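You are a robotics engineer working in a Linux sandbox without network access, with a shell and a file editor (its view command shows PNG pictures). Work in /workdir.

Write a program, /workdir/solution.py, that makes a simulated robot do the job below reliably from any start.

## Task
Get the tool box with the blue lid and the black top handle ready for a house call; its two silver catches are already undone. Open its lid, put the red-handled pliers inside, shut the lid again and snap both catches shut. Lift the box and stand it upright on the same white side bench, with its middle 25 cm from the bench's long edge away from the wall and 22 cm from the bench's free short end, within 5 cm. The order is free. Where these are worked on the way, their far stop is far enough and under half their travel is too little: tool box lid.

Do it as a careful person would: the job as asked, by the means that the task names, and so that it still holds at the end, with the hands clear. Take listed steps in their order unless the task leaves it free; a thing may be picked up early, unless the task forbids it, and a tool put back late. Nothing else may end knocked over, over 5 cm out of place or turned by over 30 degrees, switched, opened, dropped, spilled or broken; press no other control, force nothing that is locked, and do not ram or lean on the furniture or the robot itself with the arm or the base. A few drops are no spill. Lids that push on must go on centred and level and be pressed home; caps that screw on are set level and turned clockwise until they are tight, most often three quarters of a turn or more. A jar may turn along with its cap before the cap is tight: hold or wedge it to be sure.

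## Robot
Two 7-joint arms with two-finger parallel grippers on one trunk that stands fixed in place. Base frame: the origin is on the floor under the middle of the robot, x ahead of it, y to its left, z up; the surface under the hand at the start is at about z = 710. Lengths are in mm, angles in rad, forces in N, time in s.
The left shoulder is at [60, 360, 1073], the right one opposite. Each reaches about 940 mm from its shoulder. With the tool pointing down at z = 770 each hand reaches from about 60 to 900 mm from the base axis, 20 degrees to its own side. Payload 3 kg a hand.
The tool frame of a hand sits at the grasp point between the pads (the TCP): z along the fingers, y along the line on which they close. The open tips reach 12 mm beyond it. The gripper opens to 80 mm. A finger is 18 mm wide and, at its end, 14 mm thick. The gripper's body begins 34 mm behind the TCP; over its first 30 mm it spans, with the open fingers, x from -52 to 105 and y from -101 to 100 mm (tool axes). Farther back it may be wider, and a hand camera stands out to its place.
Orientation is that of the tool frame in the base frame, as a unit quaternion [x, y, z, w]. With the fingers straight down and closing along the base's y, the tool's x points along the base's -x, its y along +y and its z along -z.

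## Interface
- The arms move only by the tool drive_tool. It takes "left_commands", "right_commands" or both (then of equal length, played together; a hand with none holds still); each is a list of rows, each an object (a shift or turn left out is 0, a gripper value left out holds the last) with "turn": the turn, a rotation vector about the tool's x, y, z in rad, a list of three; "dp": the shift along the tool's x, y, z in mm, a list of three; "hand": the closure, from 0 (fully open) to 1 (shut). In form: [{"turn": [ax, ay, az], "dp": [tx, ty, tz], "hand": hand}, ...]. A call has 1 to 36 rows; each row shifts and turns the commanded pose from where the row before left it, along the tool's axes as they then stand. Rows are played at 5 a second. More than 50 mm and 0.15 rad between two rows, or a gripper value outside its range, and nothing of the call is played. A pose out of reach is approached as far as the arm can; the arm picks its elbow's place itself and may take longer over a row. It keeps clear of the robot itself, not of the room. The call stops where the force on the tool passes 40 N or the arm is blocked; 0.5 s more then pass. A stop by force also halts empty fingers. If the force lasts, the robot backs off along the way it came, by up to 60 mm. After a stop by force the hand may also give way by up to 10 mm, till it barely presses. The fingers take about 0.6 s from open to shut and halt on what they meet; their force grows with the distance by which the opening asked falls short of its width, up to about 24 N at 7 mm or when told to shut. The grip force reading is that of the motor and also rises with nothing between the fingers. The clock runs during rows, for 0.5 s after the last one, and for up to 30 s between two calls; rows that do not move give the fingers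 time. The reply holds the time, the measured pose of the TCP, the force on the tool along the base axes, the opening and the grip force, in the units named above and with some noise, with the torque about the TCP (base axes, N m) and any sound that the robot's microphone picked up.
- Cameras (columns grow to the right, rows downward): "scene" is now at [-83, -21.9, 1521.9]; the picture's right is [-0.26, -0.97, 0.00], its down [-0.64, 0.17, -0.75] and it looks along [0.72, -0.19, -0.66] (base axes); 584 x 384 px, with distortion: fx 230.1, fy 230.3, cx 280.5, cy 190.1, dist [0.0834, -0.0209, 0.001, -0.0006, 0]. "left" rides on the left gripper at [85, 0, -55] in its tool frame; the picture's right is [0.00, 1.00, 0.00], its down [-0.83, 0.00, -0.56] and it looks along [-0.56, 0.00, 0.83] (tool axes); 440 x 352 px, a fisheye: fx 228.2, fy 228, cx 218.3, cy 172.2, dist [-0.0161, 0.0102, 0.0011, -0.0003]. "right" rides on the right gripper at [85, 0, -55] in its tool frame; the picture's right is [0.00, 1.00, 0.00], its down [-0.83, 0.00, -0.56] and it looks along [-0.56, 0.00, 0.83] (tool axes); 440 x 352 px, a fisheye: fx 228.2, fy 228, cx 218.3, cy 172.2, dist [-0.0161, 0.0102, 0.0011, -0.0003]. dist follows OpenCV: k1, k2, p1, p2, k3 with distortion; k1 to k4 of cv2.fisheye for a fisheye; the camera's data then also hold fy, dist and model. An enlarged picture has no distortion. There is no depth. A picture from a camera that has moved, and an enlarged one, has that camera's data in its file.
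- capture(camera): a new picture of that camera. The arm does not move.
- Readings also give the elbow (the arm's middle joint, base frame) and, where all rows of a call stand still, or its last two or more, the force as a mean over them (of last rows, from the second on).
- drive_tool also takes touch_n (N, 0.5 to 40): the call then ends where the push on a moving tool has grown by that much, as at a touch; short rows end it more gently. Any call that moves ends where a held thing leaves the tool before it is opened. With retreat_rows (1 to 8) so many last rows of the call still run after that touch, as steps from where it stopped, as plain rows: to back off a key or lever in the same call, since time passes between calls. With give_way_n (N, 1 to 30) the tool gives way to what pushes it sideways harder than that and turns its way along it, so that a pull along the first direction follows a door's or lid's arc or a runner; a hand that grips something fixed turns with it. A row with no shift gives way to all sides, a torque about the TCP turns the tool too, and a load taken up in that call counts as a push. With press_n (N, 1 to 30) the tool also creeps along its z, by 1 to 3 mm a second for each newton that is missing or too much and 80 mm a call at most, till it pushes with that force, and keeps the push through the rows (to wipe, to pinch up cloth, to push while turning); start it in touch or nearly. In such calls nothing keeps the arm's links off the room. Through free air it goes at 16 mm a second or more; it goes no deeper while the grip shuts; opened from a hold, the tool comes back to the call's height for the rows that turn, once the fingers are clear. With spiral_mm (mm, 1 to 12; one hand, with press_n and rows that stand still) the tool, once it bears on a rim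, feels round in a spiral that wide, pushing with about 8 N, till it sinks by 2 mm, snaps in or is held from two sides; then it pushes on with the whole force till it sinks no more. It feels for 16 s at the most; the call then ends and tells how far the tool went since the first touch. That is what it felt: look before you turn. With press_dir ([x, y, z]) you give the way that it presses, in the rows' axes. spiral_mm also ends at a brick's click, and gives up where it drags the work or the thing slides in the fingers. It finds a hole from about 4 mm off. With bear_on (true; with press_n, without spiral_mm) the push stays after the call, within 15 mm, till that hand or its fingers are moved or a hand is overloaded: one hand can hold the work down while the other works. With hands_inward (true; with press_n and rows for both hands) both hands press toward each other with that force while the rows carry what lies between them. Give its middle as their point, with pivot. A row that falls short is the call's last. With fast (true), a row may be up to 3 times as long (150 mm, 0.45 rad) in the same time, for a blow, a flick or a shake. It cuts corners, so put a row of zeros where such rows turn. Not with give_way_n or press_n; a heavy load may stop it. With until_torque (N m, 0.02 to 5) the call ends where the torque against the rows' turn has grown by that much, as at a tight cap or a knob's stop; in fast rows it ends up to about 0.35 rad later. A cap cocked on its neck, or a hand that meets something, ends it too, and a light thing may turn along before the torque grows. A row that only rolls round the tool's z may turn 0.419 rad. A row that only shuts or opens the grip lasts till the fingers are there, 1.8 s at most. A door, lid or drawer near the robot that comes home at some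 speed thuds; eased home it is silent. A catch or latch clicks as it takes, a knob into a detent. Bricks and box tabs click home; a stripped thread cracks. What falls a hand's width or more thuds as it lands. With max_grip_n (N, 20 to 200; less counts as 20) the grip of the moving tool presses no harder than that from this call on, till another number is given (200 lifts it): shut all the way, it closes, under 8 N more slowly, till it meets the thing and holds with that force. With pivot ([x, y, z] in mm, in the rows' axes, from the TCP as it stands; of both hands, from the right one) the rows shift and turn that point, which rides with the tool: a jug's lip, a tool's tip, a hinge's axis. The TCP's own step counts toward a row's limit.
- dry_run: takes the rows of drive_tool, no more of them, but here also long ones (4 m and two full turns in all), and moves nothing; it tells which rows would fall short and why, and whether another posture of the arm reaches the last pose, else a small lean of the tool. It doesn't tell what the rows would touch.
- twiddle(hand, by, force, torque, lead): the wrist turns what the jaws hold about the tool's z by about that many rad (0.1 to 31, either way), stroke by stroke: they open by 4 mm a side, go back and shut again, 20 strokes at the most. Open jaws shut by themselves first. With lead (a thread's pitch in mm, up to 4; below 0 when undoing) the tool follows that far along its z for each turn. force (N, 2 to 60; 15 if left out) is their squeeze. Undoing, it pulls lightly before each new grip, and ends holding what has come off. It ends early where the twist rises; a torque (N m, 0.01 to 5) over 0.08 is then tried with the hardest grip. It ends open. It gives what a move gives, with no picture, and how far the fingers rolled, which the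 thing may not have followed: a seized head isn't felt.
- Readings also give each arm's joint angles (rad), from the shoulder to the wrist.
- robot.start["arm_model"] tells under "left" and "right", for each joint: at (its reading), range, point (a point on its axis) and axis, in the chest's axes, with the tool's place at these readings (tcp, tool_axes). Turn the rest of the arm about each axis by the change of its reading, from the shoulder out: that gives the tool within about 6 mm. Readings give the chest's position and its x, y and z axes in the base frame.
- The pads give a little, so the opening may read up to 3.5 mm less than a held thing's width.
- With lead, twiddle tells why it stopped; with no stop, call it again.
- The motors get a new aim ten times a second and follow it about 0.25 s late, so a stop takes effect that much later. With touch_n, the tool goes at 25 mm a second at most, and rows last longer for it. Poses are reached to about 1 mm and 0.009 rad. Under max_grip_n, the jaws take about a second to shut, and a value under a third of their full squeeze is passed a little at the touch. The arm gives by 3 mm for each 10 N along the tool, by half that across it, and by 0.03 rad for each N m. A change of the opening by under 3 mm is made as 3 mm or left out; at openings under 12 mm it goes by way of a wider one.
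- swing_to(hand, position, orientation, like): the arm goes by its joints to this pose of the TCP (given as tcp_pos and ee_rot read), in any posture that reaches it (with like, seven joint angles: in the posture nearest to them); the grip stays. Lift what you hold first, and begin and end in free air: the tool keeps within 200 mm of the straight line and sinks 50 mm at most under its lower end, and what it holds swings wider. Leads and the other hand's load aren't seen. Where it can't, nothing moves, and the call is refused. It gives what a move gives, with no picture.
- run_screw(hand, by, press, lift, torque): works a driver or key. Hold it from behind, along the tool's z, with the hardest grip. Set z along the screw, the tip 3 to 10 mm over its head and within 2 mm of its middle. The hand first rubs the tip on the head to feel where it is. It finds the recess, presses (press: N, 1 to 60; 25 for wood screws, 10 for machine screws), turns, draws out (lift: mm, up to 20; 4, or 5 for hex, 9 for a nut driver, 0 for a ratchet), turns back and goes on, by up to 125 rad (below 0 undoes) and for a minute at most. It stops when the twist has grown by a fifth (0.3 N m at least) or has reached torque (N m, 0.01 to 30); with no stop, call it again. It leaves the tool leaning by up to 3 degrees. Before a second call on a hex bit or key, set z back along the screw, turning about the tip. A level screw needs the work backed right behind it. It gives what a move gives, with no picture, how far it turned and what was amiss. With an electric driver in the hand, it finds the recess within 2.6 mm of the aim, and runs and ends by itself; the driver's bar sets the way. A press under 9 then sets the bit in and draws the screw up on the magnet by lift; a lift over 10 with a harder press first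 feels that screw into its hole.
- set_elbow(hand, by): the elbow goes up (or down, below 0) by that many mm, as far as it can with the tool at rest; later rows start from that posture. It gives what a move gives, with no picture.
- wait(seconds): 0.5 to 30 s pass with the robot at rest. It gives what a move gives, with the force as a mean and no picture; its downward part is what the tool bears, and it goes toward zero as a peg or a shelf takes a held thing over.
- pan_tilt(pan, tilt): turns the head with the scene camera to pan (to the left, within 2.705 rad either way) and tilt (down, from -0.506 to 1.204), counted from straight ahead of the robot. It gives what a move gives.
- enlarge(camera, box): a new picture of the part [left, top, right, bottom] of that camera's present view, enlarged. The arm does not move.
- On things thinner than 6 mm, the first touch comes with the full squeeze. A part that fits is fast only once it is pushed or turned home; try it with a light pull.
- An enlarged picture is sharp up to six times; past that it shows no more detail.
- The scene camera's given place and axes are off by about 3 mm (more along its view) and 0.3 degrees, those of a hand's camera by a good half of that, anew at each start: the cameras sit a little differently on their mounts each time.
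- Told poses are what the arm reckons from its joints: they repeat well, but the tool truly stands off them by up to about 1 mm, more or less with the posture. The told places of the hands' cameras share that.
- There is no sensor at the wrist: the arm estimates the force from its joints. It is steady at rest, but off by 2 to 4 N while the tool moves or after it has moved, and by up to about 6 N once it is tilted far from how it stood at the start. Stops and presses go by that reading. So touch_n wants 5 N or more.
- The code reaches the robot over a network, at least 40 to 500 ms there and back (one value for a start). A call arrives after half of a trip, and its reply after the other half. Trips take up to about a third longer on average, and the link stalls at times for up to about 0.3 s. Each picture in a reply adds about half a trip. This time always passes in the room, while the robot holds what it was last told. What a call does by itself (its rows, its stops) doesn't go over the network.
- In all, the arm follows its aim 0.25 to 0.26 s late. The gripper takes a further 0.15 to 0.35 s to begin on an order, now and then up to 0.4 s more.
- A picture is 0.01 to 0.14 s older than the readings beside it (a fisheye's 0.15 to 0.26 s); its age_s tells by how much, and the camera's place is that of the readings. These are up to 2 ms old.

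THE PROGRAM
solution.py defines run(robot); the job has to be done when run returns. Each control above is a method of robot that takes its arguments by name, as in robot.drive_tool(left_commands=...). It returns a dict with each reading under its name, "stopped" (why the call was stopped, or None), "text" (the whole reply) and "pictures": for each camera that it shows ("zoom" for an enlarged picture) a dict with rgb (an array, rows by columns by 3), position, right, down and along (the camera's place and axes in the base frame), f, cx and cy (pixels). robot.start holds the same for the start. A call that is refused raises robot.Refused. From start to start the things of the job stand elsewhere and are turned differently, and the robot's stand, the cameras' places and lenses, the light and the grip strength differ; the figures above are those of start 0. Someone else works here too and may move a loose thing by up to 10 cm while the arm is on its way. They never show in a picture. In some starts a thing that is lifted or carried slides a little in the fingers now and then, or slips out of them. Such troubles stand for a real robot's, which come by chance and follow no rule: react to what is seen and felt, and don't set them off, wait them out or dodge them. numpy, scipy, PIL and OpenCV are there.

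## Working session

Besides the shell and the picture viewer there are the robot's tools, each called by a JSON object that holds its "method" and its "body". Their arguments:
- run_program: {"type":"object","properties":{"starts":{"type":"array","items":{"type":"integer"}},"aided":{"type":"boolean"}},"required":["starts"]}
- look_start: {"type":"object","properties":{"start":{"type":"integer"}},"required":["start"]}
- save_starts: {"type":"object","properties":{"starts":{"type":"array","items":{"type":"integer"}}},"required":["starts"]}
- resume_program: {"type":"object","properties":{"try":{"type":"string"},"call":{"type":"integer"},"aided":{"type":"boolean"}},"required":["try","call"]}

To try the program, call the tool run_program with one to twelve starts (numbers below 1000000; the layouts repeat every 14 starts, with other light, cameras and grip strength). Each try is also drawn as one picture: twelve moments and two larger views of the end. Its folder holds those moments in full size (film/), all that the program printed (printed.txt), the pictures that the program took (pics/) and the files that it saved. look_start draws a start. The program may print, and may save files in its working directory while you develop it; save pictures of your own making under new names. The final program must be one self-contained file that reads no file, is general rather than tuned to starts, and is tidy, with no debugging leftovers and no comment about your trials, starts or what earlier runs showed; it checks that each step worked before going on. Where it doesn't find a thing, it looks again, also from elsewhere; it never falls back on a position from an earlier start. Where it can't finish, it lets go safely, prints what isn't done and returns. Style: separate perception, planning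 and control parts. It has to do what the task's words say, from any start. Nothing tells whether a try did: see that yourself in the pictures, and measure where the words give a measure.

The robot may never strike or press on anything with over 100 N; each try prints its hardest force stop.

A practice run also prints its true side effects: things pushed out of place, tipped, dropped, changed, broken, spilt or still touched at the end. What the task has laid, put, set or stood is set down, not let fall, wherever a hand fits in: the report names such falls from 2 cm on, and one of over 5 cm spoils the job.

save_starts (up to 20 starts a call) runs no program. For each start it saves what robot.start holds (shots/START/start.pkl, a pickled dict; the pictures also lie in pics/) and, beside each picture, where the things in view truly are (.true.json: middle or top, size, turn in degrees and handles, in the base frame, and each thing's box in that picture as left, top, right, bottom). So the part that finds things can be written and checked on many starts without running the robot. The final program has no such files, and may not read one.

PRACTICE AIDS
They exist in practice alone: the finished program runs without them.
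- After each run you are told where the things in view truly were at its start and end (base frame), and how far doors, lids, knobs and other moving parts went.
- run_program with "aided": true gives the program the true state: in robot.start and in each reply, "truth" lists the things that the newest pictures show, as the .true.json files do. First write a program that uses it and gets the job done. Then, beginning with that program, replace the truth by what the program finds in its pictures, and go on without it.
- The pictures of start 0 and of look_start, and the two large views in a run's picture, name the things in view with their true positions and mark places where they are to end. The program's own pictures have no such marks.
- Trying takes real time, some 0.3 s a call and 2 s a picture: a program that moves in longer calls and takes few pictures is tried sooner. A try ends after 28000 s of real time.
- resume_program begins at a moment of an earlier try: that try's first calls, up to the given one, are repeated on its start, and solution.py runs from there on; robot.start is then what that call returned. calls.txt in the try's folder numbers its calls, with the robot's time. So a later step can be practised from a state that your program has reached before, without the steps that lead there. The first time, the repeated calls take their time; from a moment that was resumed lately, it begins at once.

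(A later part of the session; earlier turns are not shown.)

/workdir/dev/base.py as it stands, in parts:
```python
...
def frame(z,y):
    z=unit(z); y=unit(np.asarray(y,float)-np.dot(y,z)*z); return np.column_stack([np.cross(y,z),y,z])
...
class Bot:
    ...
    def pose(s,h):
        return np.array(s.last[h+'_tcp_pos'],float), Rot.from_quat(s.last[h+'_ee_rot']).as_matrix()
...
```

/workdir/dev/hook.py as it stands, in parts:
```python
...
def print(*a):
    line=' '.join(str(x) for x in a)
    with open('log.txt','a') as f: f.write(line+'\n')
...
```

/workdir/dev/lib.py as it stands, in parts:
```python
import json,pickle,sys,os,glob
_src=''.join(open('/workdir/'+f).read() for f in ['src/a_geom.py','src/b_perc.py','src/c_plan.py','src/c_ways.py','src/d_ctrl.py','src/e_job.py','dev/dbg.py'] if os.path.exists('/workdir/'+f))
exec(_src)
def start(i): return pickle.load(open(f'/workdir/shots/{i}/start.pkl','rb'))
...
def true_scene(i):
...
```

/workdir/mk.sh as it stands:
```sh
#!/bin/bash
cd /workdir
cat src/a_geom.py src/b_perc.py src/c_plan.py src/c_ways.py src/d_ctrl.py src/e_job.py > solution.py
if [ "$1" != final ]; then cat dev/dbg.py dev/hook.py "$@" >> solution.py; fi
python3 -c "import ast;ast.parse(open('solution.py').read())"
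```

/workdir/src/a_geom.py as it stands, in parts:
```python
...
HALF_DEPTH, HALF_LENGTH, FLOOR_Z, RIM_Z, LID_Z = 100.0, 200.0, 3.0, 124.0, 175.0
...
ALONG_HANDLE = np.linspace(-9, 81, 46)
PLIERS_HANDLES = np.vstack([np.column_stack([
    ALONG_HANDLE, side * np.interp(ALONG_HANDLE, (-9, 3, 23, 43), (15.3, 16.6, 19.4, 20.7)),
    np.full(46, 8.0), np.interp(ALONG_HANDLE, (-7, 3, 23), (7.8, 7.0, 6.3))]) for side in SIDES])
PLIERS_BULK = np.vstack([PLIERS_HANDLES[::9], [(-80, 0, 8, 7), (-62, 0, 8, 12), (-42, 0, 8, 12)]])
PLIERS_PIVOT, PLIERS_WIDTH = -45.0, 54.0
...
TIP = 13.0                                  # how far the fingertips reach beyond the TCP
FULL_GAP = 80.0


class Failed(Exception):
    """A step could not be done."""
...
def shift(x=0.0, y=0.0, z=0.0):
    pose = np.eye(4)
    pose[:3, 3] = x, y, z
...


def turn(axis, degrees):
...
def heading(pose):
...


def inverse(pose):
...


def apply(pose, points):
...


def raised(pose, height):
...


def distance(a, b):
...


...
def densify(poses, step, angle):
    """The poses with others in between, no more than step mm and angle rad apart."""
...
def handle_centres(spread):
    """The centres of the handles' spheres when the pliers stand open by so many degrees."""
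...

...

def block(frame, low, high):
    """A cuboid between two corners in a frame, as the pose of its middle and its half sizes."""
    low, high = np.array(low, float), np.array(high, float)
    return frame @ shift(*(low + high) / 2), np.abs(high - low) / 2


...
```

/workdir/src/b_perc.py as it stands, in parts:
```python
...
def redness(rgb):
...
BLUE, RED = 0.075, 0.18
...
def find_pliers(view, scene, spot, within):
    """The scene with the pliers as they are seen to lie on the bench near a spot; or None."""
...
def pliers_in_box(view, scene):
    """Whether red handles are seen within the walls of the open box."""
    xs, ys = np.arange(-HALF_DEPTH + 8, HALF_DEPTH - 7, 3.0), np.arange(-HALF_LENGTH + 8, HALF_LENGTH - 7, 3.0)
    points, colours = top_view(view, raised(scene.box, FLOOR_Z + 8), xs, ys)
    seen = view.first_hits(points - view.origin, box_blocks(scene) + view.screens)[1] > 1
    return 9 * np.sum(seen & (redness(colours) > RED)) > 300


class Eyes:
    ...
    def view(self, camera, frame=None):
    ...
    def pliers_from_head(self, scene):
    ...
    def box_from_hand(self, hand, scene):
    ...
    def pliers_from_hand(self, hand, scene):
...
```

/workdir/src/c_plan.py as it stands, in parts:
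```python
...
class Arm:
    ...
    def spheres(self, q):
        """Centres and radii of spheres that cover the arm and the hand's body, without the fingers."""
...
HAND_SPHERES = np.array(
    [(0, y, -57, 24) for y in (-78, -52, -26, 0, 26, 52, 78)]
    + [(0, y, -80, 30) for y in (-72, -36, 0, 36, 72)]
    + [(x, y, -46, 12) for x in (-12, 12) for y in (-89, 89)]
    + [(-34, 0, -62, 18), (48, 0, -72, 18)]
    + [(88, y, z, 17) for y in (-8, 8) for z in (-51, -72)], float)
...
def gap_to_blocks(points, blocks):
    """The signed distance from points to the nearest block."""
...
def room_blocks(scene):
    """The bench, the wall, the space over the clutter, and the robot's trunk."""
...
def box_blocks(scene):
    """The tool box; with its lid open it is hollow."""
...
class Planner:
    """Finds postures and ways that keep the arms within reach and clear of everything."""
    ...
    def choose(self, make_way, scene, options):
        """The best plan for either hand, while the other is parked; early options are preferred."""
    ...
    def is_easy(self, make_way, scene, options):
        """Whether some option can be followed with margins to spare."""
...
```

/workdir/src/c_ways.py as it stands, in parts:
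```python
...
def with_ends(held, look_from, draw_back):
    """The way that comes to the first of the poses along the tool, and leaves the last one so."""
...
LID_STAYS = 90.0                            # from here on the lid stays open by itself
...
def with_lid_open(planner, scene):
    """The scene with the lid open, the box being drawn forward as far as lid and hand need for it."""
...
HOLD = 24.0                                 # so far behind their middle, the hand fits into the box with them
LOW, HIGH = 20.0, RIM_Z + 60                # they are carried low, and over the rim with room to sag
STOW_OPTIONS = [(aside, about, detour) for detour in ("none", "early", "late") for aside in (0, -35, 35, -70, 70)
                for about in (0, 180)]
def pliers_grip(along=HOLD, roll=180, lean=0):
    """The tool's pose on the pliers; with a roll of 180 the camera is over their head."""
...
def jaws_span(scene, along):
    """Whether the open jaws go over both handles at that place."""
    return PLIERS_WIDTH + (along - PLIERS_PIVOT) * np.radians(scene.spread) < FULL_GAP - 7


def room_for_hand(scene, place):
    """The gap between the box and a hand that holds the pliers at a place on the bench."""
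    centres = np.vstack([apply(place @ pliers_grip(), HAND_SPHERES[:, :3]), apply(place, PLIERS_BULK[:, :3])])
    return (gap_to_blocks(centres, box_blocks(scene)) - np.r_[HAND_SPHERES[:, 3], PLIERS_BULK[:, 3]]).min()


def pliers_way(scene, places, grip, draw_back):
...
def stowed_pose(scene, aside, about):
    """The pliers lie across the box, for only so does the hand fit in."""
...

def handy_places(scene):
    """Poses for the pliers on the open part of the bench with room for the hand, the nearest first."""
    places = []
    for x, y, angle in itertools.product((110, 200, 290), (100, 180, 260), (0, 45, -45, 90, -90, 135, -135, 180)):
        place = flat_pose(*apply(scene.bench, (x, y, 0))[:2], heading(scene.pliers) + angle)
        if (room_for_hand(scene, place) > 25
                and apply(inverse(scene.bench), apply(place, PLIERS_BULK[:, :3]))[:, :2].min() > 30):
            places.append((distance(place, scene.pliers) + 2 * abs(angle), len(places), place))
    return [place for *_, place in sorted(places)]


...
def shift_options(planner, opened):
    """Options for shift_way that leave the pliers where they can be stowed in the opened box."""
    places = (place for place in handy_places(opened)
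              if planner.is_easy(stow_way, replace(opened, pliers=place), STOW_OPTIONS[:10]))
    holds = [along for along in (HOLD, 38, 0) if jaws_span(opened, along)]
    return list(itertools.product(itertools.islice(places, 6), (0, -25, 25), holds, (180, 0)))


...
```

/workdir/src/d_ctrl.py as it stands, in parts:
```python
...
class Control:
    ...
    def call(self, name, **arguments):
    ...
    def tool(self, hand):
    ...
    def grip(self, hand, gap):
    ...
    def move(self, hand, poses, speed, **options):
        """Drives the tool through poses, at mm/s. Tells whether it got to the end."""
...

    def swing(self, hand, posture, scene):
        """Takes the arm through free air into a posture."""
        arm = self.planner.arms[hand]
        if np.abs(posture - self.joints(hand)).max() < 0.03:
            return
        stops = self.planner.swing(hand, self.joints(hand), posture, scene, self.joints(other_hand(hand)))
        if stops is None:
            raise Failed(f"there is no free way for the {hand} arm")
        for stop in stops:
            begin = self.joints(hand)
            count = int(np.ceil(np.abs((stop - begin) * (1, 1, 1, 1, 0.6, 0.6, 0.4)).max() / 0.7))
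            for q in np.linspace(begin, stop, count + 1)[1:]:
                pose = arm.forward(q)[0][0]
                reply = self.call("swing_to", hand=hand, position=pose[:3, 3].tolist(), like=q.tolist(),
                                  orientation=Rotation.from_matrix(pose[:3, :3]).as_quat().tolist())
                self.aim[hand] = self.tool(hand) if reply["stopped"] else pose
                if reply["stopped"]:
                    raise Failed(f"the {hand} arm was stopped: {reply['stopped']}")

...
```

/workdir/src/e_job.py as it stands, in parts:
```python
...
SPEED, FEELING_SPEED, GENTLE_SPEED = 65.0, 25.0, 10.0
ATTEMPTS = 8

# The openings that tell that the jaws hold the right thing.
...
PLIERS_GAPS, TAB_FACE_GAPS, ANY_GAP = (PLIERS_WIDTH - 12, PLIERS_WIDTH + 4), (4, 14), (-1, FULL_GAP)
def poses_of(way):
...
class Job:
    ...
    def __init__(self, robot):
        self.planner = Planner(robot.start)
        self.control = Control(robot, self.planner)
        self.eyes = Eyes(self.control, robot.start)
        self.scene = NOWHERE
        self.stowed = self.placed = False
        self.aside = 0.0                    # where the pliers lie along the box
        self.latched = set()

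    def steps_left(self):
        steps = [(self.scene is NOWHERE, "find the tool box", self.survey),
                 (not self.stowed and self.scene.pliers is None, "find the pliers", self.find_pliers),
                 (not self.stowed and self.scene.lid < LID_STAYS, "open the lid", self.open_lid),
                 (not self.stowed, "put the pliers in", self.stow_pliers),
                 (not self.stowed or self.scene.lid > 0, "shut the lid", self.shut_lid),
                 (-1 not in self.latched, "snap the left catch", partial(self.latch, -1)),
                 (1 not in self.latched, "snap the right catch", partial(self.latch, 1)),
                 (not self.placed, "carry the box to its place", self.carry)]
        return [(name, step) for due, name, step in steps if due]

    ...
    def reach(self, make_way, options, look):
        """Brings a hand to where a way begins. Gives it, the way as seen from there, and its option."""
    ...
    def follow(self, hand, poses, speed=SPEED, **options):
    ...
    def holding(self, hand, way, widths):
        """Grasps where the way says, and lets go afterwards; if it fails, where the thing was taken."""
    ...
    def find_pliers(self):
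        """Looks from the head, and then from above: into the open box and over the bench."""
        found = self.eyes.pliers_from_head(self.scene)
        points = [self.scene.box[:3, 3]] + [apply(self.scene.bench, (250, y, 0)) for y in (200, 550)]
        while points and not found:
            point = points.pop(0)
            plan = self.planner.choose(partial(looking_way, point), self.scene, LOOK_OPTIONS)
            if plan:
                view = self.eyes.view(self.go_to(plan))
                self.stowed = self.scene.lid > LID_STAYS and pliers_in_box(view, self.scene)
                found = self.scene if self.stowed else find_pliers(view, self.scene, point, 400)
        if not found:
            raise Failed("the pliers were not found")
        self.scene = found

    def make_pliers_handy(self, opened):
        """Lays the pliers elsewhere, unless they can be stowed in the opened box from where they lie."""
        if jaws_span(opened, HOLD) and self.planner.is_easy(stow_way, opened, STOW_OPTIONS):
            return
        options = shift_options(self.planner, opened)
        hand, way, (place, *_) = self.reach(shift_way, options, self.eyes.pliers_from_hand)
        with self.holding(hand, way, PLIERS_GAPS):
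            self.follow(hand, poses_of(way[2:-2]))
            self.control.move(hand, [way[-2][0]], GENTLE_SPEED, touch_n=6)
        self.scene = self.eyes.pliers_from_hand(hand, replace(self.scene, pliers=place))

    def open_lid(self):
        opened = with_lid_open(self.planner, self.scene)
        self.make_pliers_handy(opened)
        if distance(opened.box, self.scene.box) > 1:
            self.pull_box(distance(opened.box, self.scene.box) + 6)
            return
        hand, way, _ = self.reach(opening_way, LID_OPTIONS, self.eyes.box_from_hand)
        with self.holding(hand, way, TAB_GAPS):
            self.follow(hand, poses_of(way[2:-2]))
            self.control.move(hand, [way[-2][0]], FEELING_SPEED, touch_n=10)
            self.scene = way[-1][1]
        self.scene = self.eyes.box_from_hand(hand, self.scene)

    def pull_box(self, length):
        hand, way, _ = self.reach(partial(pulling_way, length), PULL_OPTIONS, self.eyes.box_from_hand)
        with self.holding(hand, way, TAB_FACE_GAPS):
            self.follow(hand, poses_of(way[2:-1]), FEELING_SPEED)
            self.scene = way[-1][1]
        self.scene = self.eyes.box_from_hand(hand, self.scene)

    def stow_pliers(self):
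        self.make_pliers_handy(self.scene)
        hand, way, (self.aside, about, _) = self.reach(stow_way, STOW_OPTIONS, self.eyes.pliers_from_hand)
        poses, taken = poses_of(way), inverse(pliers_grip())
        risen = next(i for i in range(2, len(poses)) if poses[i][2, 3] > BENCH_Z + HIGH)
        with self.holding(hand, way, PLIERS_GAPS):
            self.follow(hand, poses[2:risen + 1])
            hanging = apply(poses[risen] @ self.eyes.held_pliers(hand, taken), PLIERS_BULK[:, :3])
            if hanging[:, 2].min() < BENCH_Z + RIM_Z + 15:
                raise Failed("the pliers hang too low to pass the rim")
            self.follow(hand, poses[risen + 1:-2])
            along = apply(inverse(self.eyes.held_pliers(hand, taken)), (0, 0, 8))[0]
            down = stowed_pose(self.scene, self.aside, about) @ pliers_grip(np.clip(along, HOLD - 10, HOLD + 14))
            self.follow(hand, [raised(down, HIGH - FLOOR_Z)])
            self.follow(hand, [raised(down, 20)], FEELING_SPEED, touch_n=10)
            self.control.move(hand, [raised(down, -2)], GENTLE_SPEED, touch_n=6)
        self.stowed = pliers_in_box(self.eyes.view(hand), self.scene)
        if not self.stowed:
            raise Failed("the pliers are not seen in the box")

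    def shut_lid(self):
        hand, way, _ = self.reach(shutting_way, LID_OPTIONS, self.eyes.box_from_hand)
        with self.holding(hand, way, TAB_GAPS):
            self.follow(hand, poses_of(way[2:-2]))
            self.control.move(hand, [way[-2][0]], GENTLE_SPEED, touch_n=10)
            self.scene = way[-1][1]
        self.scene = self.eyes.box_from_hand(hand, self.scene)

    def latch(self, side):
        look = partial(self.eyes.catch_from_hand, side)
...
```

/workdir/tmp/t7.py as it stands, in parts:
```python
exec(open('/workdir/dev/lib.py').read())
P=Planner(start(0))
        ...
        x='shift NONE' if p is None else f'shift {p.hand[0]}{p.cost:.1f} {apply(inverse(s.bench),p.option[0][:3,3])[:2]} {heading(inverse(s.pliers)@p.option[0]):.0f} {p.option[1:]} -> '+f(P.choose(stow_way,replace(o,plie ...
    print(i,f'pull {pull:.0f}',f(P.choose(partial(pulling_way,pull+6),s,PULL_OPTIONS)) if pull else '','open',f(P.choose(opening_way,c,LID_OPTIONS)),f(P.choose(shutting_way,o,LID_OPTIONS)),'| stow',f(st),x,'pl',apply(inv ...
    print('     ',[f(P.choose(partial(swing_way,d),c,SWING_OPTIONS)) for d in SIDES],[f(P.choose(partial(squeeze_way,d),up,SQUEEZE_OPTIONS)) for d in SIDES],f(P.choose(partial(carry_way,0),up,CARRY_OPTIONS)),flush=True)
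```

```bash
cd /workdir && python3 - <<'E'
import re
s=open('src/c_ways.py').read()
s=s.replace('''LOW, HIGH = 20.0, RIM_Z + 60                # they are carried low, and over the rim with room to sag''',
'''LOW, HIGH = 20.0, RIM_Z + 100               # they are carried low, and over the rim with room to sag''')
s=s.replace('''    """Whether the open jaws go over both handles at that place."""
    return PLIERS_WIDTH + (along - PLIERS_PIVOT) * np.radians(scene.spread) < FULL_GAP - 7
''','''    """Whether the open jaws go over both handles at that place."""
    x, y, _ = handle_centres(scene.spread).T
    return 2 * (np.abs(y) + PLIERS_HANDLES[:, 3])[x < along + FINGER_WIDTH / 2].max() < FULL_GAP - 7


def room_for(scene, place, spheres):
    """The gap from spheres in the frame of a place on the bench to the box, the wall and the clutter."""
    return (gap_to_blocks(apply(place, spheres[:, :3]), box_blocks(scene) + room_blocks(scene)[1:3])
            - spheres[:, 3]).min()
''')
s=s.replace('''    """The gap between the box and a hand that holds the pliers at a place on the bench."""
    centres = np.vstack([apply(place @ pliers_grip(), HAND_SPHERES[:, :3]), apply(place, PLIERS_BULK[:, :3])])
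    return (gap_to_blocks(centres, box_blocks(scene)) - np.r_[HAND_SPHERES[:, 3], PLIERS_BULK[:, 3]]).min()
''','''    """The gap that is left round a hand that holds the pliers at a place."""
    return min(room_for(scene, place @ pliers_grip(), HAND_SPHERES), room_for(scene, place, PLIERS_BULK))


def is_well_on_bench(scene, place):
    return apply(inverse(scene.bench) @ place, PLIERS_BULK[:, :3])[:, :2].min() > 30
''')
s=s.replace('''        if (room_for_hand(scene, place) > 25
                and apply(inverse(scene.bench), apply(place, PLIERS_BULK[:, :3]))[:, :2].min() > 30):
''','''        if room_for_hand(scene, place) > 25 and is_well_on_bench(scene, place):
''')
s=s.replace('''def handy_places(scene):''','''def are_handy(planner, opened):
    """Whether the pliers can be stowed in the opened box from where they lie."""
    return (jaws_span(opened, HOLD) and not is_in_box(opened, opened.pliers)
            and planner.is_easy(stow_way, opened, STOW_OPTIONS))


def handy_places(scene):''')
s=s.replace('''    holds = [along for along in (HOLD, 38, 0) if jaws_span(opened, along)]
    return list(itertools.product(itertools.islice(places, 6), (0, -25, 25), holds, (180, 0)))
''','''    holds = [along for along in (HOLD, 38, 0, -12) if jaws_span(opened, along)][:3]
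    return list(itertools.product(itertools.islice(places, 6), (0, -25, 25), holds, (180, 0)))


DRAG_SPOTS = [(PLIERS_PIVOT + 3, 0, 14), (10, -17.5, 14), (10, 17.5, 14)]


def drag_way(scene, option):
    """Slides the pliers out of a place too tight for the jaws, with the shut fingertips on them."""
    target, spot, angle, lean = option
    held = [(shift(*apply(place, spot)) @ turn("z", angle) @ turn("x", 180) @ turn("y", -lean) @ shift(z=-TIP), scene)
            for place in (scene.pliers, target)]
    return with_ends(held, 125, 125)


def drag_options(scene):
    """Options for drag_way that win the most room and don't scrape the pliers along anything."""
    least = min(room_for(scene, scene.pliers, PLIERS_BULK), 10) - 1
    targets = []
    for length, angle in itertools.product((60, 100, 140, 180), range(0, 360, 30)):
        target = shift(*length * (scene.box @ turn("z", angle))[:3, 0]) @ scene.pliers
        if is_well_on_bench(scene, target) and all(room_for(scene, place, PLIERS_BULK) > least
                                                   for place in densify([scene.pliers, target], 15, 1)):
            targets.append((length / 5 - min(room_for_hand(scene, target), 40), len(targets), target))
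    angles = heading(scene.box) + np.arange(0, 360, 90)
    return list(itertools.product([target for *_, target in sorted(targets)[:3]], DRAG_SPOTS, angles, (20, -35)))
''')
open('src/c_ways.py','w').write(s)

s=open('src/a_geom.py').read()
s=s.replace("FULL_GAP = 80.0\n","FULL_GAP, FINGER_WIDTH = 80.0, 18.0\n")
s=s.replace('''def block(frame, low, high):''','''def is_in_box(scene, pose):
    return bool((np.abs(apply(inverse(scene.box), pose[:3, 3])[:2]) < (HALF_DEPTH, HALF_LENGTH)).all())


def block(frame, low, high):''')
open('src/a_geom.py','w').write(s)
E
cat > tmp/t9.py <<'E'
exec(open('/workdir/dev/lib.py').read())
P=Planner(start(0)); rng=np.random.default_rng(int(sys.argv[1]))
def f(p): return 'NONE' if p is None else f"{p.hand[0]}{p.cost:.1f}{str([np.round(o).tolist() for o in p.option if not isinstance(o,np.ndarray)]).replace(' ','')}"
for i in [int(a) for a in sys.argv[2:]]:
    s=true_scene(i); o=with_lid_open(P,s)
    n=0
    while n<5:
        a=rng.uniform(0,360); r=rng.uniform(30,100)
        pl=shift(*r*turn('z',a)[:3,0])@s.pliers@turn('z',rng.uniform(-80,80))
        if room_for(s,pl,PLIERS_BULK)<2 or is_in_box(s,pl) or apply(inverse(s.bench),pl[:3,3])[:2].min()<40: continue
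        if room_for_hand(s,pl)>10: 
            if rng.random()<.97: continue
        n+=1; t0=time.time(); sp=rng.choice([0,0,10,27]); out=[]
        c=replace(s,pliers=pl,spread=sp)
        for k in range(3):
            oo=replace(o,pliers=c.pliers,spread=sp)
            if are_handy(P,oo): out.append('handy'); break
            p=P.choose(shift_way,c,shift_options(P,oo))
            if p: out.append('shift '+f(p)); break
            p=P.choose(drag_way,c,drag_options(c)); out.append('drag '+f(p)+(f' {distance(p.option[0],c.pliers):.0f}' if p else ''))
            if not p: break
            c=replace(c,pliers=p.option[0])
        print(i,apply(inverse(s.box),pl[:3,3])[:2],f'{heading(inverse(s.box)@pl):.0f} sp {sp} gap {room_for(s,pl,PLIERS_BULK):.0f}',out,f'{time.time()-t0:.0f}s',flush=True)
E
export OMP_NUM_THREADS=1 OPENBLAS_NUM_THREADS=1; (timeout 550 python3 tmp/t9.py 1 0 7 5 4 > tmp/a.txt 2>&1 &  timeout 550 python3 tmp/t9.py 2 8 11 13 2 > tmp/b.txt 2>&1; wait); cat tmp/a.txt tmp/b.txt
```

```text
0 [-92.  261.1] -139 sp 0 gap 14 ['drag r1.3[[10.0,-18.0,14.0],407.0,-35] 100', 'handy'] 10s
0 [-115.7  302.5] -169 sp 0 gap 80 ['shift r0.3[0,38,180]'] 6s
0 [-216.3  299.3] 130 sp 0 gap 29 ['shift r1.2[0,0,0]'] 9s
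0 [-218.   315.9] -145 sp 27 gap 18 ['shift r0.6[0,-12,180]'] 6s
0 [-173.8  200.9] -134 sp 27 gap 43 ['drag r1.3[[-42.0,0.0,14.0],407.0,-35] 140', 'shift r0.6[0,-12,180]'] 11s
7 [168.4 205.6] -105 sp 27 gap 21 ['drag r0.6[[-42.0,0.0,14.0],322.0,-35] 60', 'shift r0.3[0,-12,180]'] 5s
7 [145.4 222.4] -88 sp 27 gap 20 ['shift l2.6[-25,-12,0]'] 3s
7 [173.2 236.1] -50 sp 0 gap 57 ['drag r0.6[[-42.0,0.0,14.0],322.0,-35] 60', 'handy'] 3s
7 [212.5 167.3] -132 sp 0 gap 37 ['shift r0.8[0,0,180]'] 5s
7 [158.2 249.9] -96 sp 10 gap 23 ['handy'] 1s
5 [-203.4  372.1] -162 sp 10 gap 5 ['shift r1.0[0,0,180]'] 8s
5 [-110.3  311.2] -147 sp 27 gap 72 ['shift r0.2[0,-12,180]'] 3s
5 [-216.6  362.6] -98 sp 10 gap 57 ['drag r0.9[[-42.0,0.0,14.0],148.0,20] 60', 'handy'] 9s
5 [-180.4  443.5] -175 sp 10 gap 8 ['handy'] 2s
5 [-179.8  392.6] -160 sp 0 gap 25 ['handy'] 2s
4 [ 256.6 -109.9] -114 sp 0 gap 92 ['shift r0.5[0,0,180]'] 3s
4 [197.9 -79.1] -56 sp 10 gap 46 ['shift r1.4[25,38,180]'] 4s
4 [ 217.3 -107.9] -78 sp 27 gap 75 ['drag l0.6[[-42.0,0.0,14.0],32.0,-35] 100', 'shift r0.3[0,-12,180]'] 3s
4 [181.1 -72. ] -27 sp 10 gap 3 ['shift l0.9[25,24.0,180]'] 3s
4 [207.  -49.8] -32 sp 0 gap 32 ['handy'] 0s
8 [ 144.  -137.6] 82 sp 27 gap 21 ['drag l2.6[[10.0,-18.0,14.0],45.0,-35] 140', 'shift l0.1[0,-12,180]'] 5s
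8 [ 169.9 -131.5] 70 sp 0 gap 37 ['drag r0.9[[10.0,-18.0,14.0],-135.0,20] 100', 'handy'] 6s
8 [209.7 -74.8] 101 sp 10 gap 68 ['drag l0.6[[-42.0,0.0,14.0],45.0,-35] 60', 'handy'] 7s
8 [219.2 -91.8] 108 sp 10 gap 69 ['drag r0.6[[-42.0,0.0,14.0],-45.0,-35] 100', 'handy'] 7s
8 [ 182.2 -147.4] 77 sp 10 gap 57 ['drag l0.6[[-42.0,0.0,14.0],45.0,-35] 100', 'handy'] 6s
11 [239.1  56. ] 86 sp 0 gap 92 ['shift r0.9[-25,0,0]'] 3s
11 [213.8 -49.7] 53 sp 27 gap 59 ['shift r1.7[25,-12,0]'] 3s
11 [220.4 -29.1] 157 sp 10 gap 33 ['shift l0.5[0,0,180]'] 3s
11 [190.9 -21.7] 102 sp 10 gap 48 ['drag l0.6[[-42.0,0.0,14.0],45.0,-35] 60', 'shift l0.2[0,24.0,180]'] 8s
11 [185.8  26.7] 42 sp 10 gap 19 ['drag r0.9[[10.0,-18.0,14.0],-135.0,20] 60', 'shift l0.4[0,24.0,180]'] 7s
13 [451.7  34. ] 118 sp 0 gap 130 ['shift r0.2[0,24.0,180]'] 16s
13 [420.3  16.9] -159 sp 0 gap 185 ['handy'] 0s
13 [379.6 -65.5] -176 sp 27 gap 161 ['shift r0.2[0,-12,180]'] 3s
13 [359.4 -30.7] -174 sp 0 gap 149 ['handy'] 0s
13 [341. -21.] 144 sp 27 gap 156 ['shift r0.2[0,-12,180]'] 6s
2 [444.8  33.2] 71 sp 0 gap 212 ['handy'] 0s
2 [461.5  89.8] -15 sp 0 gap 215 ['handy'] 0s
2 [447.9 -58.5] -17 sp 0 gap 234 ['handy'] 0s
2 [377.8  63. ] 108 sp 27 gap 180 ['shift l0.3[0,-12,180]'] 1s
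2 [447.7 -45.4] 74 sp 0 gap 277 ['handy'] 0s
```

```bash
cd /workdir && python3 - <<'E'
s=open('src/c_ways.py').read()
s=s.replace('''DRAG_SPOTS = [(PLIERS_PIVOT + 3, 0, 14), (10, -17.5, 14), (10, 17.5, 14)]


''','')
s=s.replace('''    held = [(shift(*apply(place, spot)) @ turn("z", angle) @ turn("x", 180) @ turn("y", -lean) @ shift(z=-TIP), scene)
            for place in (scene.pliers, target)]
    return with_ends(held, 125, 125)
''','''    hand = turn("z", angle) @ turn("x", 180) @ turn("y", -lean) @ shift(-7 * np.sign(lean), 0, -TIP)
    return with_ends([(shift(*apply(place, spot)) @ hand, scene) for place in (scene.pliers, target)], 125, 125)
''')
s=s.replace('''    angles = heading(scene.box) + np.arange(0, 360, 90)
    return list(itertools.product([target for *_, target in sorted(targets)[:3]], DRAG_SPOTS, angles, (20, -35)))
''','''    spots = [(PLIERS_PIVOT + 3, 0, 12), *handle_centres(scene.spread)[10::len(ALONG_HANDLE)] + (0, 0, 7)]
    angles = heading(scene.box) + np.arange(0, 360, 90)
    return list(itertools.product([target for *_, target in sorted(targets)[:3]], spots, angles, (20, -35)))
''')
open('src/c_ways.py','w').write(s)

s=open('src/b_perc.py').read()
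s=s.replace('''    """Whether red handles are seen within the walls of the open box."""''','''    """Where along the open box red handles are seen within its walls; or None."""''')
s=s.replace('''    return 9 * np.sum(seen & (redness(colours) > RED)) > 300
''','''    red = np.argwhere(seen & (redness(colours) > RED))
    return ys[red[:, 1]].mean() if len(red) > 33 else None
''')
open('src/b_perc.py','w').write(s)

s=open('src/d_ctrl.py').read()
s=s.replace('''    def swing(self, hand, posture, scene):''','''    def rub(self, hand, offset, force, speed):
        """Bears down with the tool and moves it by an offset, in the base frame."""
        down = (-self.tool(hand)[2, :3]).tolist()
        self.call("drive_tool", **{hand + "_commands": [{}] * 5}, press_n=force, press_dir=down)
        self.move(hand, [shift(*offset) @ self.aim[hand]], speed, press_n=force, press_dir=down)
        self.aim[hand] = self.tool(hand)

    def swing(self, hand, posture, scene):''')
open('src/d_ctrl.py','w').write(s)

s=open('src/e_job.py').read()
s=s.replace("ATTEMPTS = 8\n","DRAG_FORCE = 14.0\nATTEMPTS = 8\n")
s=s.replace('''        self.stowed = self.placed = False
        self.aside = 0.0                    # where the pliers lie along the box
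        self.latched = set()

    def steps_left(self):
''','''        self.aside = None                   # where the pliers lie along the box, once they are in it
        self.latched = set()
        self.placed = False

    def steps_left(self):
        stowed = self.aside is not None
''')
s=s.replace("(not self.stowed","(not stowed")
s=s.replace('''                self.stowed = self.scene.lid > LID_STAYS and pliers_in_box(view, self.scene)
                found = self.scene if self.stowed else find_pliers(view, self.scene, point, 400)
        if not found:
            raise Failed("the pliers were not found")
        self.scene = found
''','''                self.aside = pliers_in_box(view, self.scene) if self.scene.lid > LID_STAYS else None
                if self.aside is not None:
                    return
                found = find_pliers(view, self.scene, point, 400)
        if not found:
            raise Failed("the pliers were not found")
        self.scene = found
''')
s=s.replace('''        found = self.eyes.pliers_from_head(self.scene)
        points''','''        found = self.eyes.pliers_from_head(self.scene)
        if found and is_in_box(found, found.pliers):
            found = None
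        points''')
a=s.index("    def make_pliers_handy"); b=s.index("    def open_lid")
s=s[:a]+'''    def make_pliers_handy(self, opened):
        """Moves the pliers, unless they can be stowed in the opened box from where they lie."""
        for _ in range(3):
            if are_handy(self.planner, opened):
                return
            options = shift_options(self.planner, opened)
            if self.planner.choose(shift_way, self.scene, options):
                self.shift_pliers(options)
                return
            self.drag_pliers()
            opened = replace(opened, pliers=self.scene.pliers, spread=self.scene.spread)
        raise Failed("the pliers are not free to be taken")

    def shift_pliers(self, options):
        hand, way, (place, *_) = self.reach(shift_way, options, self.eyes.pliers_from_hand)
        with self.holding(hand, way, PLIERS_GAPS):
            self.follow(hand, poses_of(way[2:-2]))
            self.control.move(hand, [way[-2][0]], GENTLE_SPEED, touch_n=6)
        self.scene = self.eyes.pliers_from_hand(hand, replace(self.scene, pliers=place))

    def drag_pliers(self):
        hand, way, (place, *_) = self.reach(drag_way, drag_options(self.scene), self.eyes.pliers_from_hand)
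        above, first, last, _ = poses_of(way)
        self.control.grip(hand, 0)
        self.control.move(hand, [above, first @ shift(z=-30)], SPEED)
        self.control.move(hand, [first @ shift(z=6)], FEELING_SPEED, touch_n=6)
        if distance(self.control.tool(hand), first) < 8:
            self.control.rub(hand, last[:3, 3] - first[:3, 3], DRAG_FORCE, FEELING_SPEED)
        self.control.move(hand, [self.control.aim[hand] @ shift(z=-distance(above, first))], SPEED)
        self.control.grip(hand, FULL_GAP)
        self.scene = self.eyes.pliers_from_hand(hand, replace(self.scene, pliers=place))

'''+s[b:]
s=s.replace("hand, way, (self.aside, about, _) =","hand, way, (aside, about, _) =")
s=s.replace("stowed_pose(self.scene, self.aside, about)","stowed_pose(self.scene, aside, about)")
s=s.replace('''        self.stowed = pliers_in_box(self.eyes.view(hand), self.scene)
        if not self.stowed:''','''        self.aside = pliers_in_box(self.eyes.view(hand), self.scene)
        if self.aside is None:''')
s=s.replace('''            self.control.move(hand, [way[-2][0]], GENTLE_SPEED, touch_n=10)
            self.scene = way[-1][1]
        self.scene = self.eyes.box_from_hand(hand, self.scene)

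    def latch''','''            self.control.move(hand, [raised(way[-2][0], -3)], GENTLE_SPEED, touch_n=10)
            self.scene = way[-1][1]
        self.scene = self.eyes.box_from_hand(hand, self.scene)

    def latch''')
open('src/e_job.py','w').write(s)
E
grep -n stowed src/e_job.py; ./mk.sh; export OMP_NUM_THREADS=1 OPENBLAS_NUM_THREADS=1; (timeout 550 python3 tmp/t7.py 0 1 2 3 4 5 6 > tmp/a.txt 2>&1 &  timeout 550 python3 tmp/t7.py 7 8 9 10 11 12 13 > tmp/b.txt 2>&1; wait); cat tmp/a.txt tmp/b.txt | grep -v '^  '
```

```text
31:        stowed = self.aside is not None
33:                 (not stowed and self.scene.pliers is None, "find the pliers", self.find_pliers),
34:                 (not stowed and self.scene.lid < LID_STAYS, "open the lid", self.open_lid),
35:                 (not stowed, "put the pliers in", self.stow_pliers),
36:                 (not stowed or self.scene.lid > 0, "shut the lid", self.shut_lid),
132:        """Moves the pliers, unless they can be stowed in the opened box from where they lie."""
195:            down = stowed_pose(self.scene, aside, about) @ pliers_grip(np.clip(along, HOLD - 10, HOLD + 14))
0 pull 0  open l1.0((45,65),0,150) l0.3((45,65),0,150) | stow NONE shift r0.3 [290. 100.] -0 (0, 24.0, 180) -> r2.3(0,180,'early') pl [329.3 149.9] 13s
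1 pull 110 r0.7(12,-20,90) open l1.0((25,30),180,150) l0.8((25,30),180,150) | stow l1.6(-35,180,'none')  pl [ 77.1 322.2] 8s
2 pull 0  open l0.7((55,80),180,150) l0.5((45,65),180,150) | stow l1.5(0,180,'none')  pl [174.9  67.7] 7s
3 pull 70 l0.8(12,20,-90) open r0.8((45,45),180,150) r0.7((25,30),180,150) | stow l1.7(0,0,'none')  pl [ 72.3 109.1] 8s
4 pull 0  open l0.5((45,45),180,150) l0.6((45,45),180,150) | stow l1.7(0,0,'none')  pl [149.4 284.2] 7s
5 pull 0  open l1.0((55,80),0,90) l0.2((45,65),0,150) | stow r3.5(70,0,'early')  pl [363.2 197.5] 6s
6 pull 20 l0.8(12,20,-90) open r0.8((45,45),180,150) r0.7((25,30),180,150) | stow l1.9(0,0,'none')  pl [161.2  68.2] 9s
7 pull 0  open l0.7((45,45),0,150) l0.5((45,45),0,150) | stow NONE shift r0.4 [110. 100.] -45 (0, 0, 180) -> r1.8(35,0,'none') pl [ 63.8 170.1] 9s
8 pull 40 r0.7(12,-20,90) open l0.9((25,30),180,150) l1.0((25,30),180,150) | stow NONE shift l0.3 [110. 260.] 0 (0, 38, 180) -> l1.6(-35,180,'none') pl [ 77.2 396.9] 10s
9 pull 0  open l0.5((45,45),0,150) l0.3((45,45),0,150) | stow r1.8(70,0,'none')  pl [228.   99.9] 7s
10 pull 10 r0.7(12,-20,90) open l1.1((25,30),180,150) l1.2((25,30),180,150) | stow l1.7(-35,0,'none')  pl [ 66.1 148.9] 9s
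11 pull 90 l0.8(12,0,90) open l1.0((25,30),180,150) l1.2((25,30),180,150) | stow NONE shift l0.2 [200. 260.] -0 (0, 24.0, 180) -> l1.7(-35,0,'none') pl [198.6 415.5] 11s
12 pull 70 l0.8(12,20,-90) open l1.4((45,45),0,150) l1.6((45,45),0,150) | stow l1.7(0,0,'none')  pl [ 75.5 111.1] 9s
13 pull 0  open l0.7((45,45),180,150) l0.7((45,45),180,150) | stow l1.7(0,180,'none')  pl [227.4 119.4] 8s
```

{"method": "run_program", "body": {"starts": [8,12,114,115,116,117,118,119], "aided": true}}

```text
start 8: the program ran to its end; ended at 325 s after 163 calls; force stops 0; side effects: none; picture: runs/036_start8/film.png
truly, at the start (base frame, mm): tool box lid middle [839.0, 160.0, 874.0], turned to -0.0 degrees (shut 0.0, open 105.0); pliers middle [590.0, 117.0, 718.0], turned 90.0 degrees; tool box middle [838.0, 159.0, 771.0], turned -45.0 degrees; left tool box catch middle [669.0, 149.0, 796.0], turned to 90.0 degrees (shut 0.0, open 90.0); right tool box catch middle [828.0, -10.0, 796.0], turned to 90.0 degrees (shut 0.0, open 90.0); white side bench top [601.0, -35.0, 710.0], turned -135.0 degrees
truly, at the end (base frame, mm): tool box lid middle [580.0, -90.0, 874.0], turned to -0.0 degrees (shut 0.0, open 105.0); tool box middle [579.0, -91.0, 771.0], turned -45.0 degrees; left tool box catch middle [425.0, -86.0, 828.0], turned to 0.0 degrees (shut 0.0, open 90.0); right tool box catch middle [583.0, -245.0, 828.0], turned to 0.0 degrees (shut 0.0, open 90.0); white side bench top [601.0, -35.0, 710.0], turned -135.0 degrees
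truly, parts that move: tool box lid turns from 0 (shut) to 105 (open) degrees: -0 at the start, -0 to 105 on the way, -0 at the end; left tool box catch turns from 0 (shut) to 90 (open) degrees: 90 at the start, -0 to 90 on the way, 0 at the end; right tool box catch turns from 0 (shut) to 90 (open) degrees: 90 at the start, -0 to 90 on the way, 0 at the end
  [184] drive_tool ['heard: thud'] {'l': 69.9, 'r': 80.0}
The tool box is packed, latched and in its place.

start 12: the program ran to its end; ended at 440 s after 219 calls; force stops 0; side effects: none; picture: runs/036_start12/film.png
truly, at the start (base frame, mm): tool box lid middle [818.0, 25.0, 874.0], turned to -0.0 degrees (shut 0.0, open 105.0); pliers middle [352.0, -116.0, 718.0], turned 114.0 degrees; tool box middle [817.0, 26.0, 771.0], turned -121.0 degrees; left tool box catch middle [766.0, 187.0, 796.0], turned to 90.0 degrees (shut 0.0, open 90.0); right tool box catch middle [651.0, -5.0, 796.0], turned to 90.0 degrees (shut 0.0, open 90.0); white side bench top [566.0, -71.0, 710.0], turned -135.0 degrees; portable television middle [795.0, -324.0, 835.0], turned -135.0 degrees
truly, at the end (base frame, mm): tool box lid middle [547.0, -123.0, 874.0], turned to -0.0 degrees (shut 0.0, open 105.0); tool box middle [546.0, -122.0, 771.0], turned -135.0 degrees; left tool box catch middle [552.0, 32.0, 828.0], turned to 0.0 degrees (shut 0.0, open 90.0); right tool box catch middle [392.0, -125.0, 828.0], turned to 0.0 degrees (shut 0.0, open 90.0)
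truly, parts that move: tool box lid turns from 0 (shut) to 105 (open) degrees: -0 at the start, -0 to 105 on the way, -0 at the end; left tool box catch turns from 0 (shut) to 90 (open) degrees: 90 at the start, -0 to 90 on the way, 0 at the end; right tool box catch turns from 0 (shut) to 90 (open) degrees: 90 at the start, -0 to 90 on the way, 0 at the end
Could not put the pliers in: stopped in row 8 (left hand): the held thing left the tool; the commanded pose is now the measured one
  [134] drive_tool ['heard: thud', 'stopped in row 23 (left hand): the held thing left the tool; the commanded pose is now the measured one'] {'l': 22.0, 'r': 80.0}
Could not put the pliers in: stopped in row 23 (left hand): the held thing left the tool; the commanded pose is now the measured one
Could not put the pliers in: stopped in row 17 (left hand): the held thing left the tool; the commanded pose is now the measured one
Could not carry the box to its place: stopped in row 14 (left hand): the held thing left the tool; the commanded pose is now the measured one
The tool box is packed, latched and in its place.

start 114: the program ran to its end; ended at 255 s after 124 calls; force stops 0; side effects: none; picture: runs/036_start114/film.png
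truly, at the start (base frame, mm): tool box lid middle [699.0, 102.0, 874.0], turned to -0.0 degrees (shut 0.0, open 105.0); pliers middle [390.0, -222.0, 718.0], turned 75.0 degrees; tool box middle [698.0, 102.0, 771.0], turned -45.0 degrees; left tool box catch middle [529.0, 92.0, 796.0], turned to 90.0 degrees (shut 0.0, open 90.0); right tool box catch middle [687.0, -67.0, 796.0], turned to 90.0 degrees (shut 0.0, open 90.0); white side bench top [566.0, -71.0, 710.0], turned -135.0 degrees
truly, at the end (base frame, mm): tool box lid middle [544.0, -130.0, 874.0], turned to -0.0 degrees (shut 0.0, open 105.0); tool box middle [544.0, -130.0, 771.0], turned -46.0 degrees; left tool box catch middle [389.0, -125.0, 828.0], turned to 0.0 degrees (shut 0.0, open 90.0); right tool box catch middle [546.0, -285.0, 828.0], turned to 0.0 degrees (shut 0.0, open 90.0); white side bench top [566.0, -71.0, 710.0], turned -135.0 degrees
truly, parts that move: tool box lid turns from 0 (shut) to 105 (open) degrees: -0 at the start, -0 to 105 on the way, -0 at the end; left tool box catch turns from 0 (shut) to 90 (open) degrees: 90 at the start, -0 to 90 on the way, 0 at the end; right tool box catch turns from 0 (shut) to 90 (open) degrees: 90 at the start, -0 to 90 on the way, 0 at the end
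The tool box is packed, latched and in its place.

start 115: the program ran to its end; ended at 318 s after 161 calls; force stops 0; side effects: none; picture: runs/036_start115/film.png
truly, at the start (base frame, mm): tool box lid middle [779.0, -61.0, 874.0], turned to -0.0 degrees (shut 0.0, open 105.0); pliers middle [417.0, -51.0, 718.0], turned 70.0 degrees; tool box middle [779.0, -60.0, 771.0], turned -134.0 degrees; left tool box catch middle [766.0, 108.0, 796.0], turned to 90.0 degrees (shut 0.0, open 90.0); right tool box catch middle [610.0, -52.0, 796.0], turned to 90.0 degrees (shut 0.0, open 90.0); white side bench top [636.0, 0.0, 710.0], turned -135.0 degrees
truly, at the end (base frame, mm): tool box lid middle [609.0, -48.0, 874.0], turned to -0.0 degrees (shut 0.0, open 105.0); tool box middle [608.0, -48.0, 771.0], turned -135.0 degrees; left tool box catch middle [613.0, 107.0, 828.0], turned to 0.0 degrees (shut 0.0, open 90.0); right tool box catch middle [454.0, -51.0, 828.0], turned to 0.0 degrees (shut 0.0, open 90.0)
truly, parts that move: tool box lid turns from 0 (shut) to 105 (open) degrees: -0 at the start, -0 to 105 on the way, -0 at the end; left tool box catch turns from 0 (shut) to 90 (open) degrees: 90 at the start, -0 to 90 on the way, 0 at the end; right tool box catch turns from 0 (shut) to 90 (open) degrees: 90 at the start, -0 to 90 on the way, 0 at the end
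Could not carry the box to its place: stopped in row 16 (right hand): the held thing left the tool; the commanded pose is now the measured one
The tool box is packed, latched and in its place.

start 116: the program ran to its end; ended at 264 s after 125 calls; force stops 0; side effects: none; picture: runs/036_start116/film.png
truly, at the start (base frame, mm): tool box lid middle [736.0, 58.0, 874.0], turned to -0.0 degrees (shut 0.0, open 105.0); pliers middle [515.0, -53.0, 718.0], turned -6.0 degrees; tool box middle [736.0, 57.0, 771.0], turned -58.0 degrees; left tool box catch middle [569.0, 85.0, 796.0], turned to 90.0 degrees (shut 0.0, open 90.0); right tool box catch middle [687.0, -105.0, 796.0], turned to 90.0 degrees (shut 0.0, open 90.0); white side bench top [566.0, -71.0, 710.0], turned -135.0 degrees
truly, at the end (base frame, mm): tool box lid middle [543.0, -125.0, 874.0], turned to -0.0 degrees (shut 0.0, open 105.0); tool box middle [542.0, -126.0, 771.0], turned -45.0 degrees; left tool box catch middle [388.0, -122.0, 828.0], turned to 0.0 degrees (shut 0.0, open 90.0); right tool box catch middle [546.0, -280.0, 828.0], turned to 0.0 degrees (shut 0.0, open 90.0); white side bench top [566.0, -71.0, 710.0], turned -135.0 degrees
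truly, parts that move: tool box lid turns from 0 (shut) to 105 (open) degrees: -0 at the start, -0 to 105 on the way, -0 at the end; left tool box catch turns from 0 (shut) to 90 (open) degrees: 90 at the start, -0 to 90 on the way, 0 at the end; right tool box catch turns from 0 (shut) to 90 (open) degrees: 90 at the start, -0 to 90 on the way, 0 at the end
The tool box is packed, latched and in its place.

start 117: the program ran to its end; ended at 245 s after 121 calls; force stops 0; side effects: none; picture: runs/036_start117/film.png
truly, at the start (base frame, mm): tool box lid middle [686.0, 225.0, 874.0], turned to -0.0 degrees (shut 0.0, open 105.0); pliers middle [609.0, -180.0, 718.0], turned -161.0 degrees; tool box middle [686.0, 225.0, 771.0], turned -122.0 degrees; left tool box catch middle [637.0, 388.0, 796.0], turned to 90.0 degrees (shut 0.0, open 90.0); right tool box catch middle [518.0, 198.0, 796.0], turned to 90.0 degrees (shut 0.0, open 90.0); white side bench top [566.0, 0.0, 710.0], turned -135.0 degrees
truly, at the end (base frame, mm): tool box lid middle [544.0, -39.0, 874.0], turned to -0.0 degrees (shut 0.0, open 105.0); tool box middle [543.0, -38.0, 771.0], turned -135.0 degrees; left tool box catch middle [547.0, 116.0, 828.0], turned to 0.0 degrees (shut 0.0, open 90.0); right tool box catch middle [389.0, -43.0, 828.0], turned to 0.0 degrees (shut 0.0, open 90.0)
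truly, parts that move: tool box lid turns from 0 (shut) to 105 (open) degrees: -0 at the start, -0 to 105 on the way, -0 at the end; left tool box catch turns from 0 (shut) to 90 (open) degrees: 90 at the start, -0 to 90 on the way, 0 at the end; right tool box catch turns from 0 (shut) to 90 (open) degrees: 90 at the start, -0 to 90 on the way, 0 at the end
The tool box is packed, latched and in its place.

start 118: the program ran to its end; ended at 297 s after 152 calls; force stops 0; side effects: none; picture: runs/036_start118/film.png
truly, at the start (base frame, mm): tool box lid middle [751.0, -14.0, 874.0], turned to -0.0 degrees (shut 0.0, open 105.0); pliers middle [403.0, -176.0, 718.0], turned -36.0 degrees; tool box middle [751.0, -14.0, 771.0], turned -134.0 degrees; left tool box catch middle [737.0, 155.0, 796.0], turned to 90.0 degrees (shut 0.0, open 90.0); right tool box catch middle [581.0, -6.0, 796.0], turned to 90.0 degrees (shut 0.0, open 90.0); white side bench top [601.0, -35.0, 710.0], turned -135.0 degrees
truly, at the end (base frame, mm): tool box lid middle [578.0, -85.0, 874.0], turned to -0.0 degrees (shut 0.0, open 105.0); tool box middle [578.0, -84.0, 771.0], turned -135.0 degrees; left tool box catch middle [581.0, 70.0, 828.0], turned to 0.0 degrees (shut 0.0, open 90.0); right tool box catch middle [423.0, -89.0, 828.0], turned to 0.0 degrees (shut 0.0, open 90.0)
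truly, parts that move: tool box lid turns from 0 (shut) to 105 (open) degrees: -0 at the start, -0 to 105 on the way, -0 at the end; left tool box catch turns from 0 (shut) to 90 (open) degrees: 90 at the start, -0 to 90 on the way, 0 at the end; right tool box catch turns from 0 (shut) to 90 (open) degrees: 90 at the start, -0 to 90 on the way, 0 at the end
The tool box is packed, latched and in its place.

start 119: the program ran to its end; ended at 419 s after 226 calls; force stops 0; side effects: none; picture: runs/036_start119/film.png
truly, at the start (base frame, mm): tool box lid middle [744.0, 55.0, 874.0], turned to -0.0 degrees (shut 0.0, open 105.0); pliers middle [446.0, 12.0, 718.0], turned -141.0 degrees; tool box middle [743.0, 55.0, 771.0], turned -128.0 degrees; left tool box catch middle [713.0, 222.0, 796.0], turned to 90.0 degrees (shut 0.0, open 90.0); right tool box catch middle [574.0, 46.0, 796.0], turned to 90.0 degrees (shut 0.0, open 90.0)
truly, at the end (base frame, mm): tool box lid middle [619.0, -62.0, 874.0], turned to -0.0 degrees (shut 0.0, open 105.0); tool box middle [618.0, -62.0, 771.0], turned -136.0 degrees; left tool box catch middle [625.0, 93.0, 828.0], turned to 0.0 degrees (shut 0.0, open 90.0); right tool box catch middle [464.0, -63.0, 828.0], turned to 0.0 degrees (shut 0.0, open 90.0)
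truly, parts that move: tool box lid turns from 0 (shut) to 105 (open) degrees: -0 at the start, -0 to 105 on the way, -0 at the end; left tool box catch turns from 0 (shut) to 90 (open) degrees: 90 at the start, -0 to 90 on the way, 0 at the end; right tool box catch turns from 0 (shut) to 90 (open) degrees: 90 at the start, -0 to 90 on the way, 0 at the end
Could not snap the right catch: the hand found no way from where it looked
Could not snap the right catch: the hand found no way from where it looked
Could not snap the right catch: the hand found no way from where it looked
Could not snap the right catch: the hand found no way from where it looked
Could not snap the right catch: the hand found no way from where it looked
The tool box is packed, latched and in its place.
```

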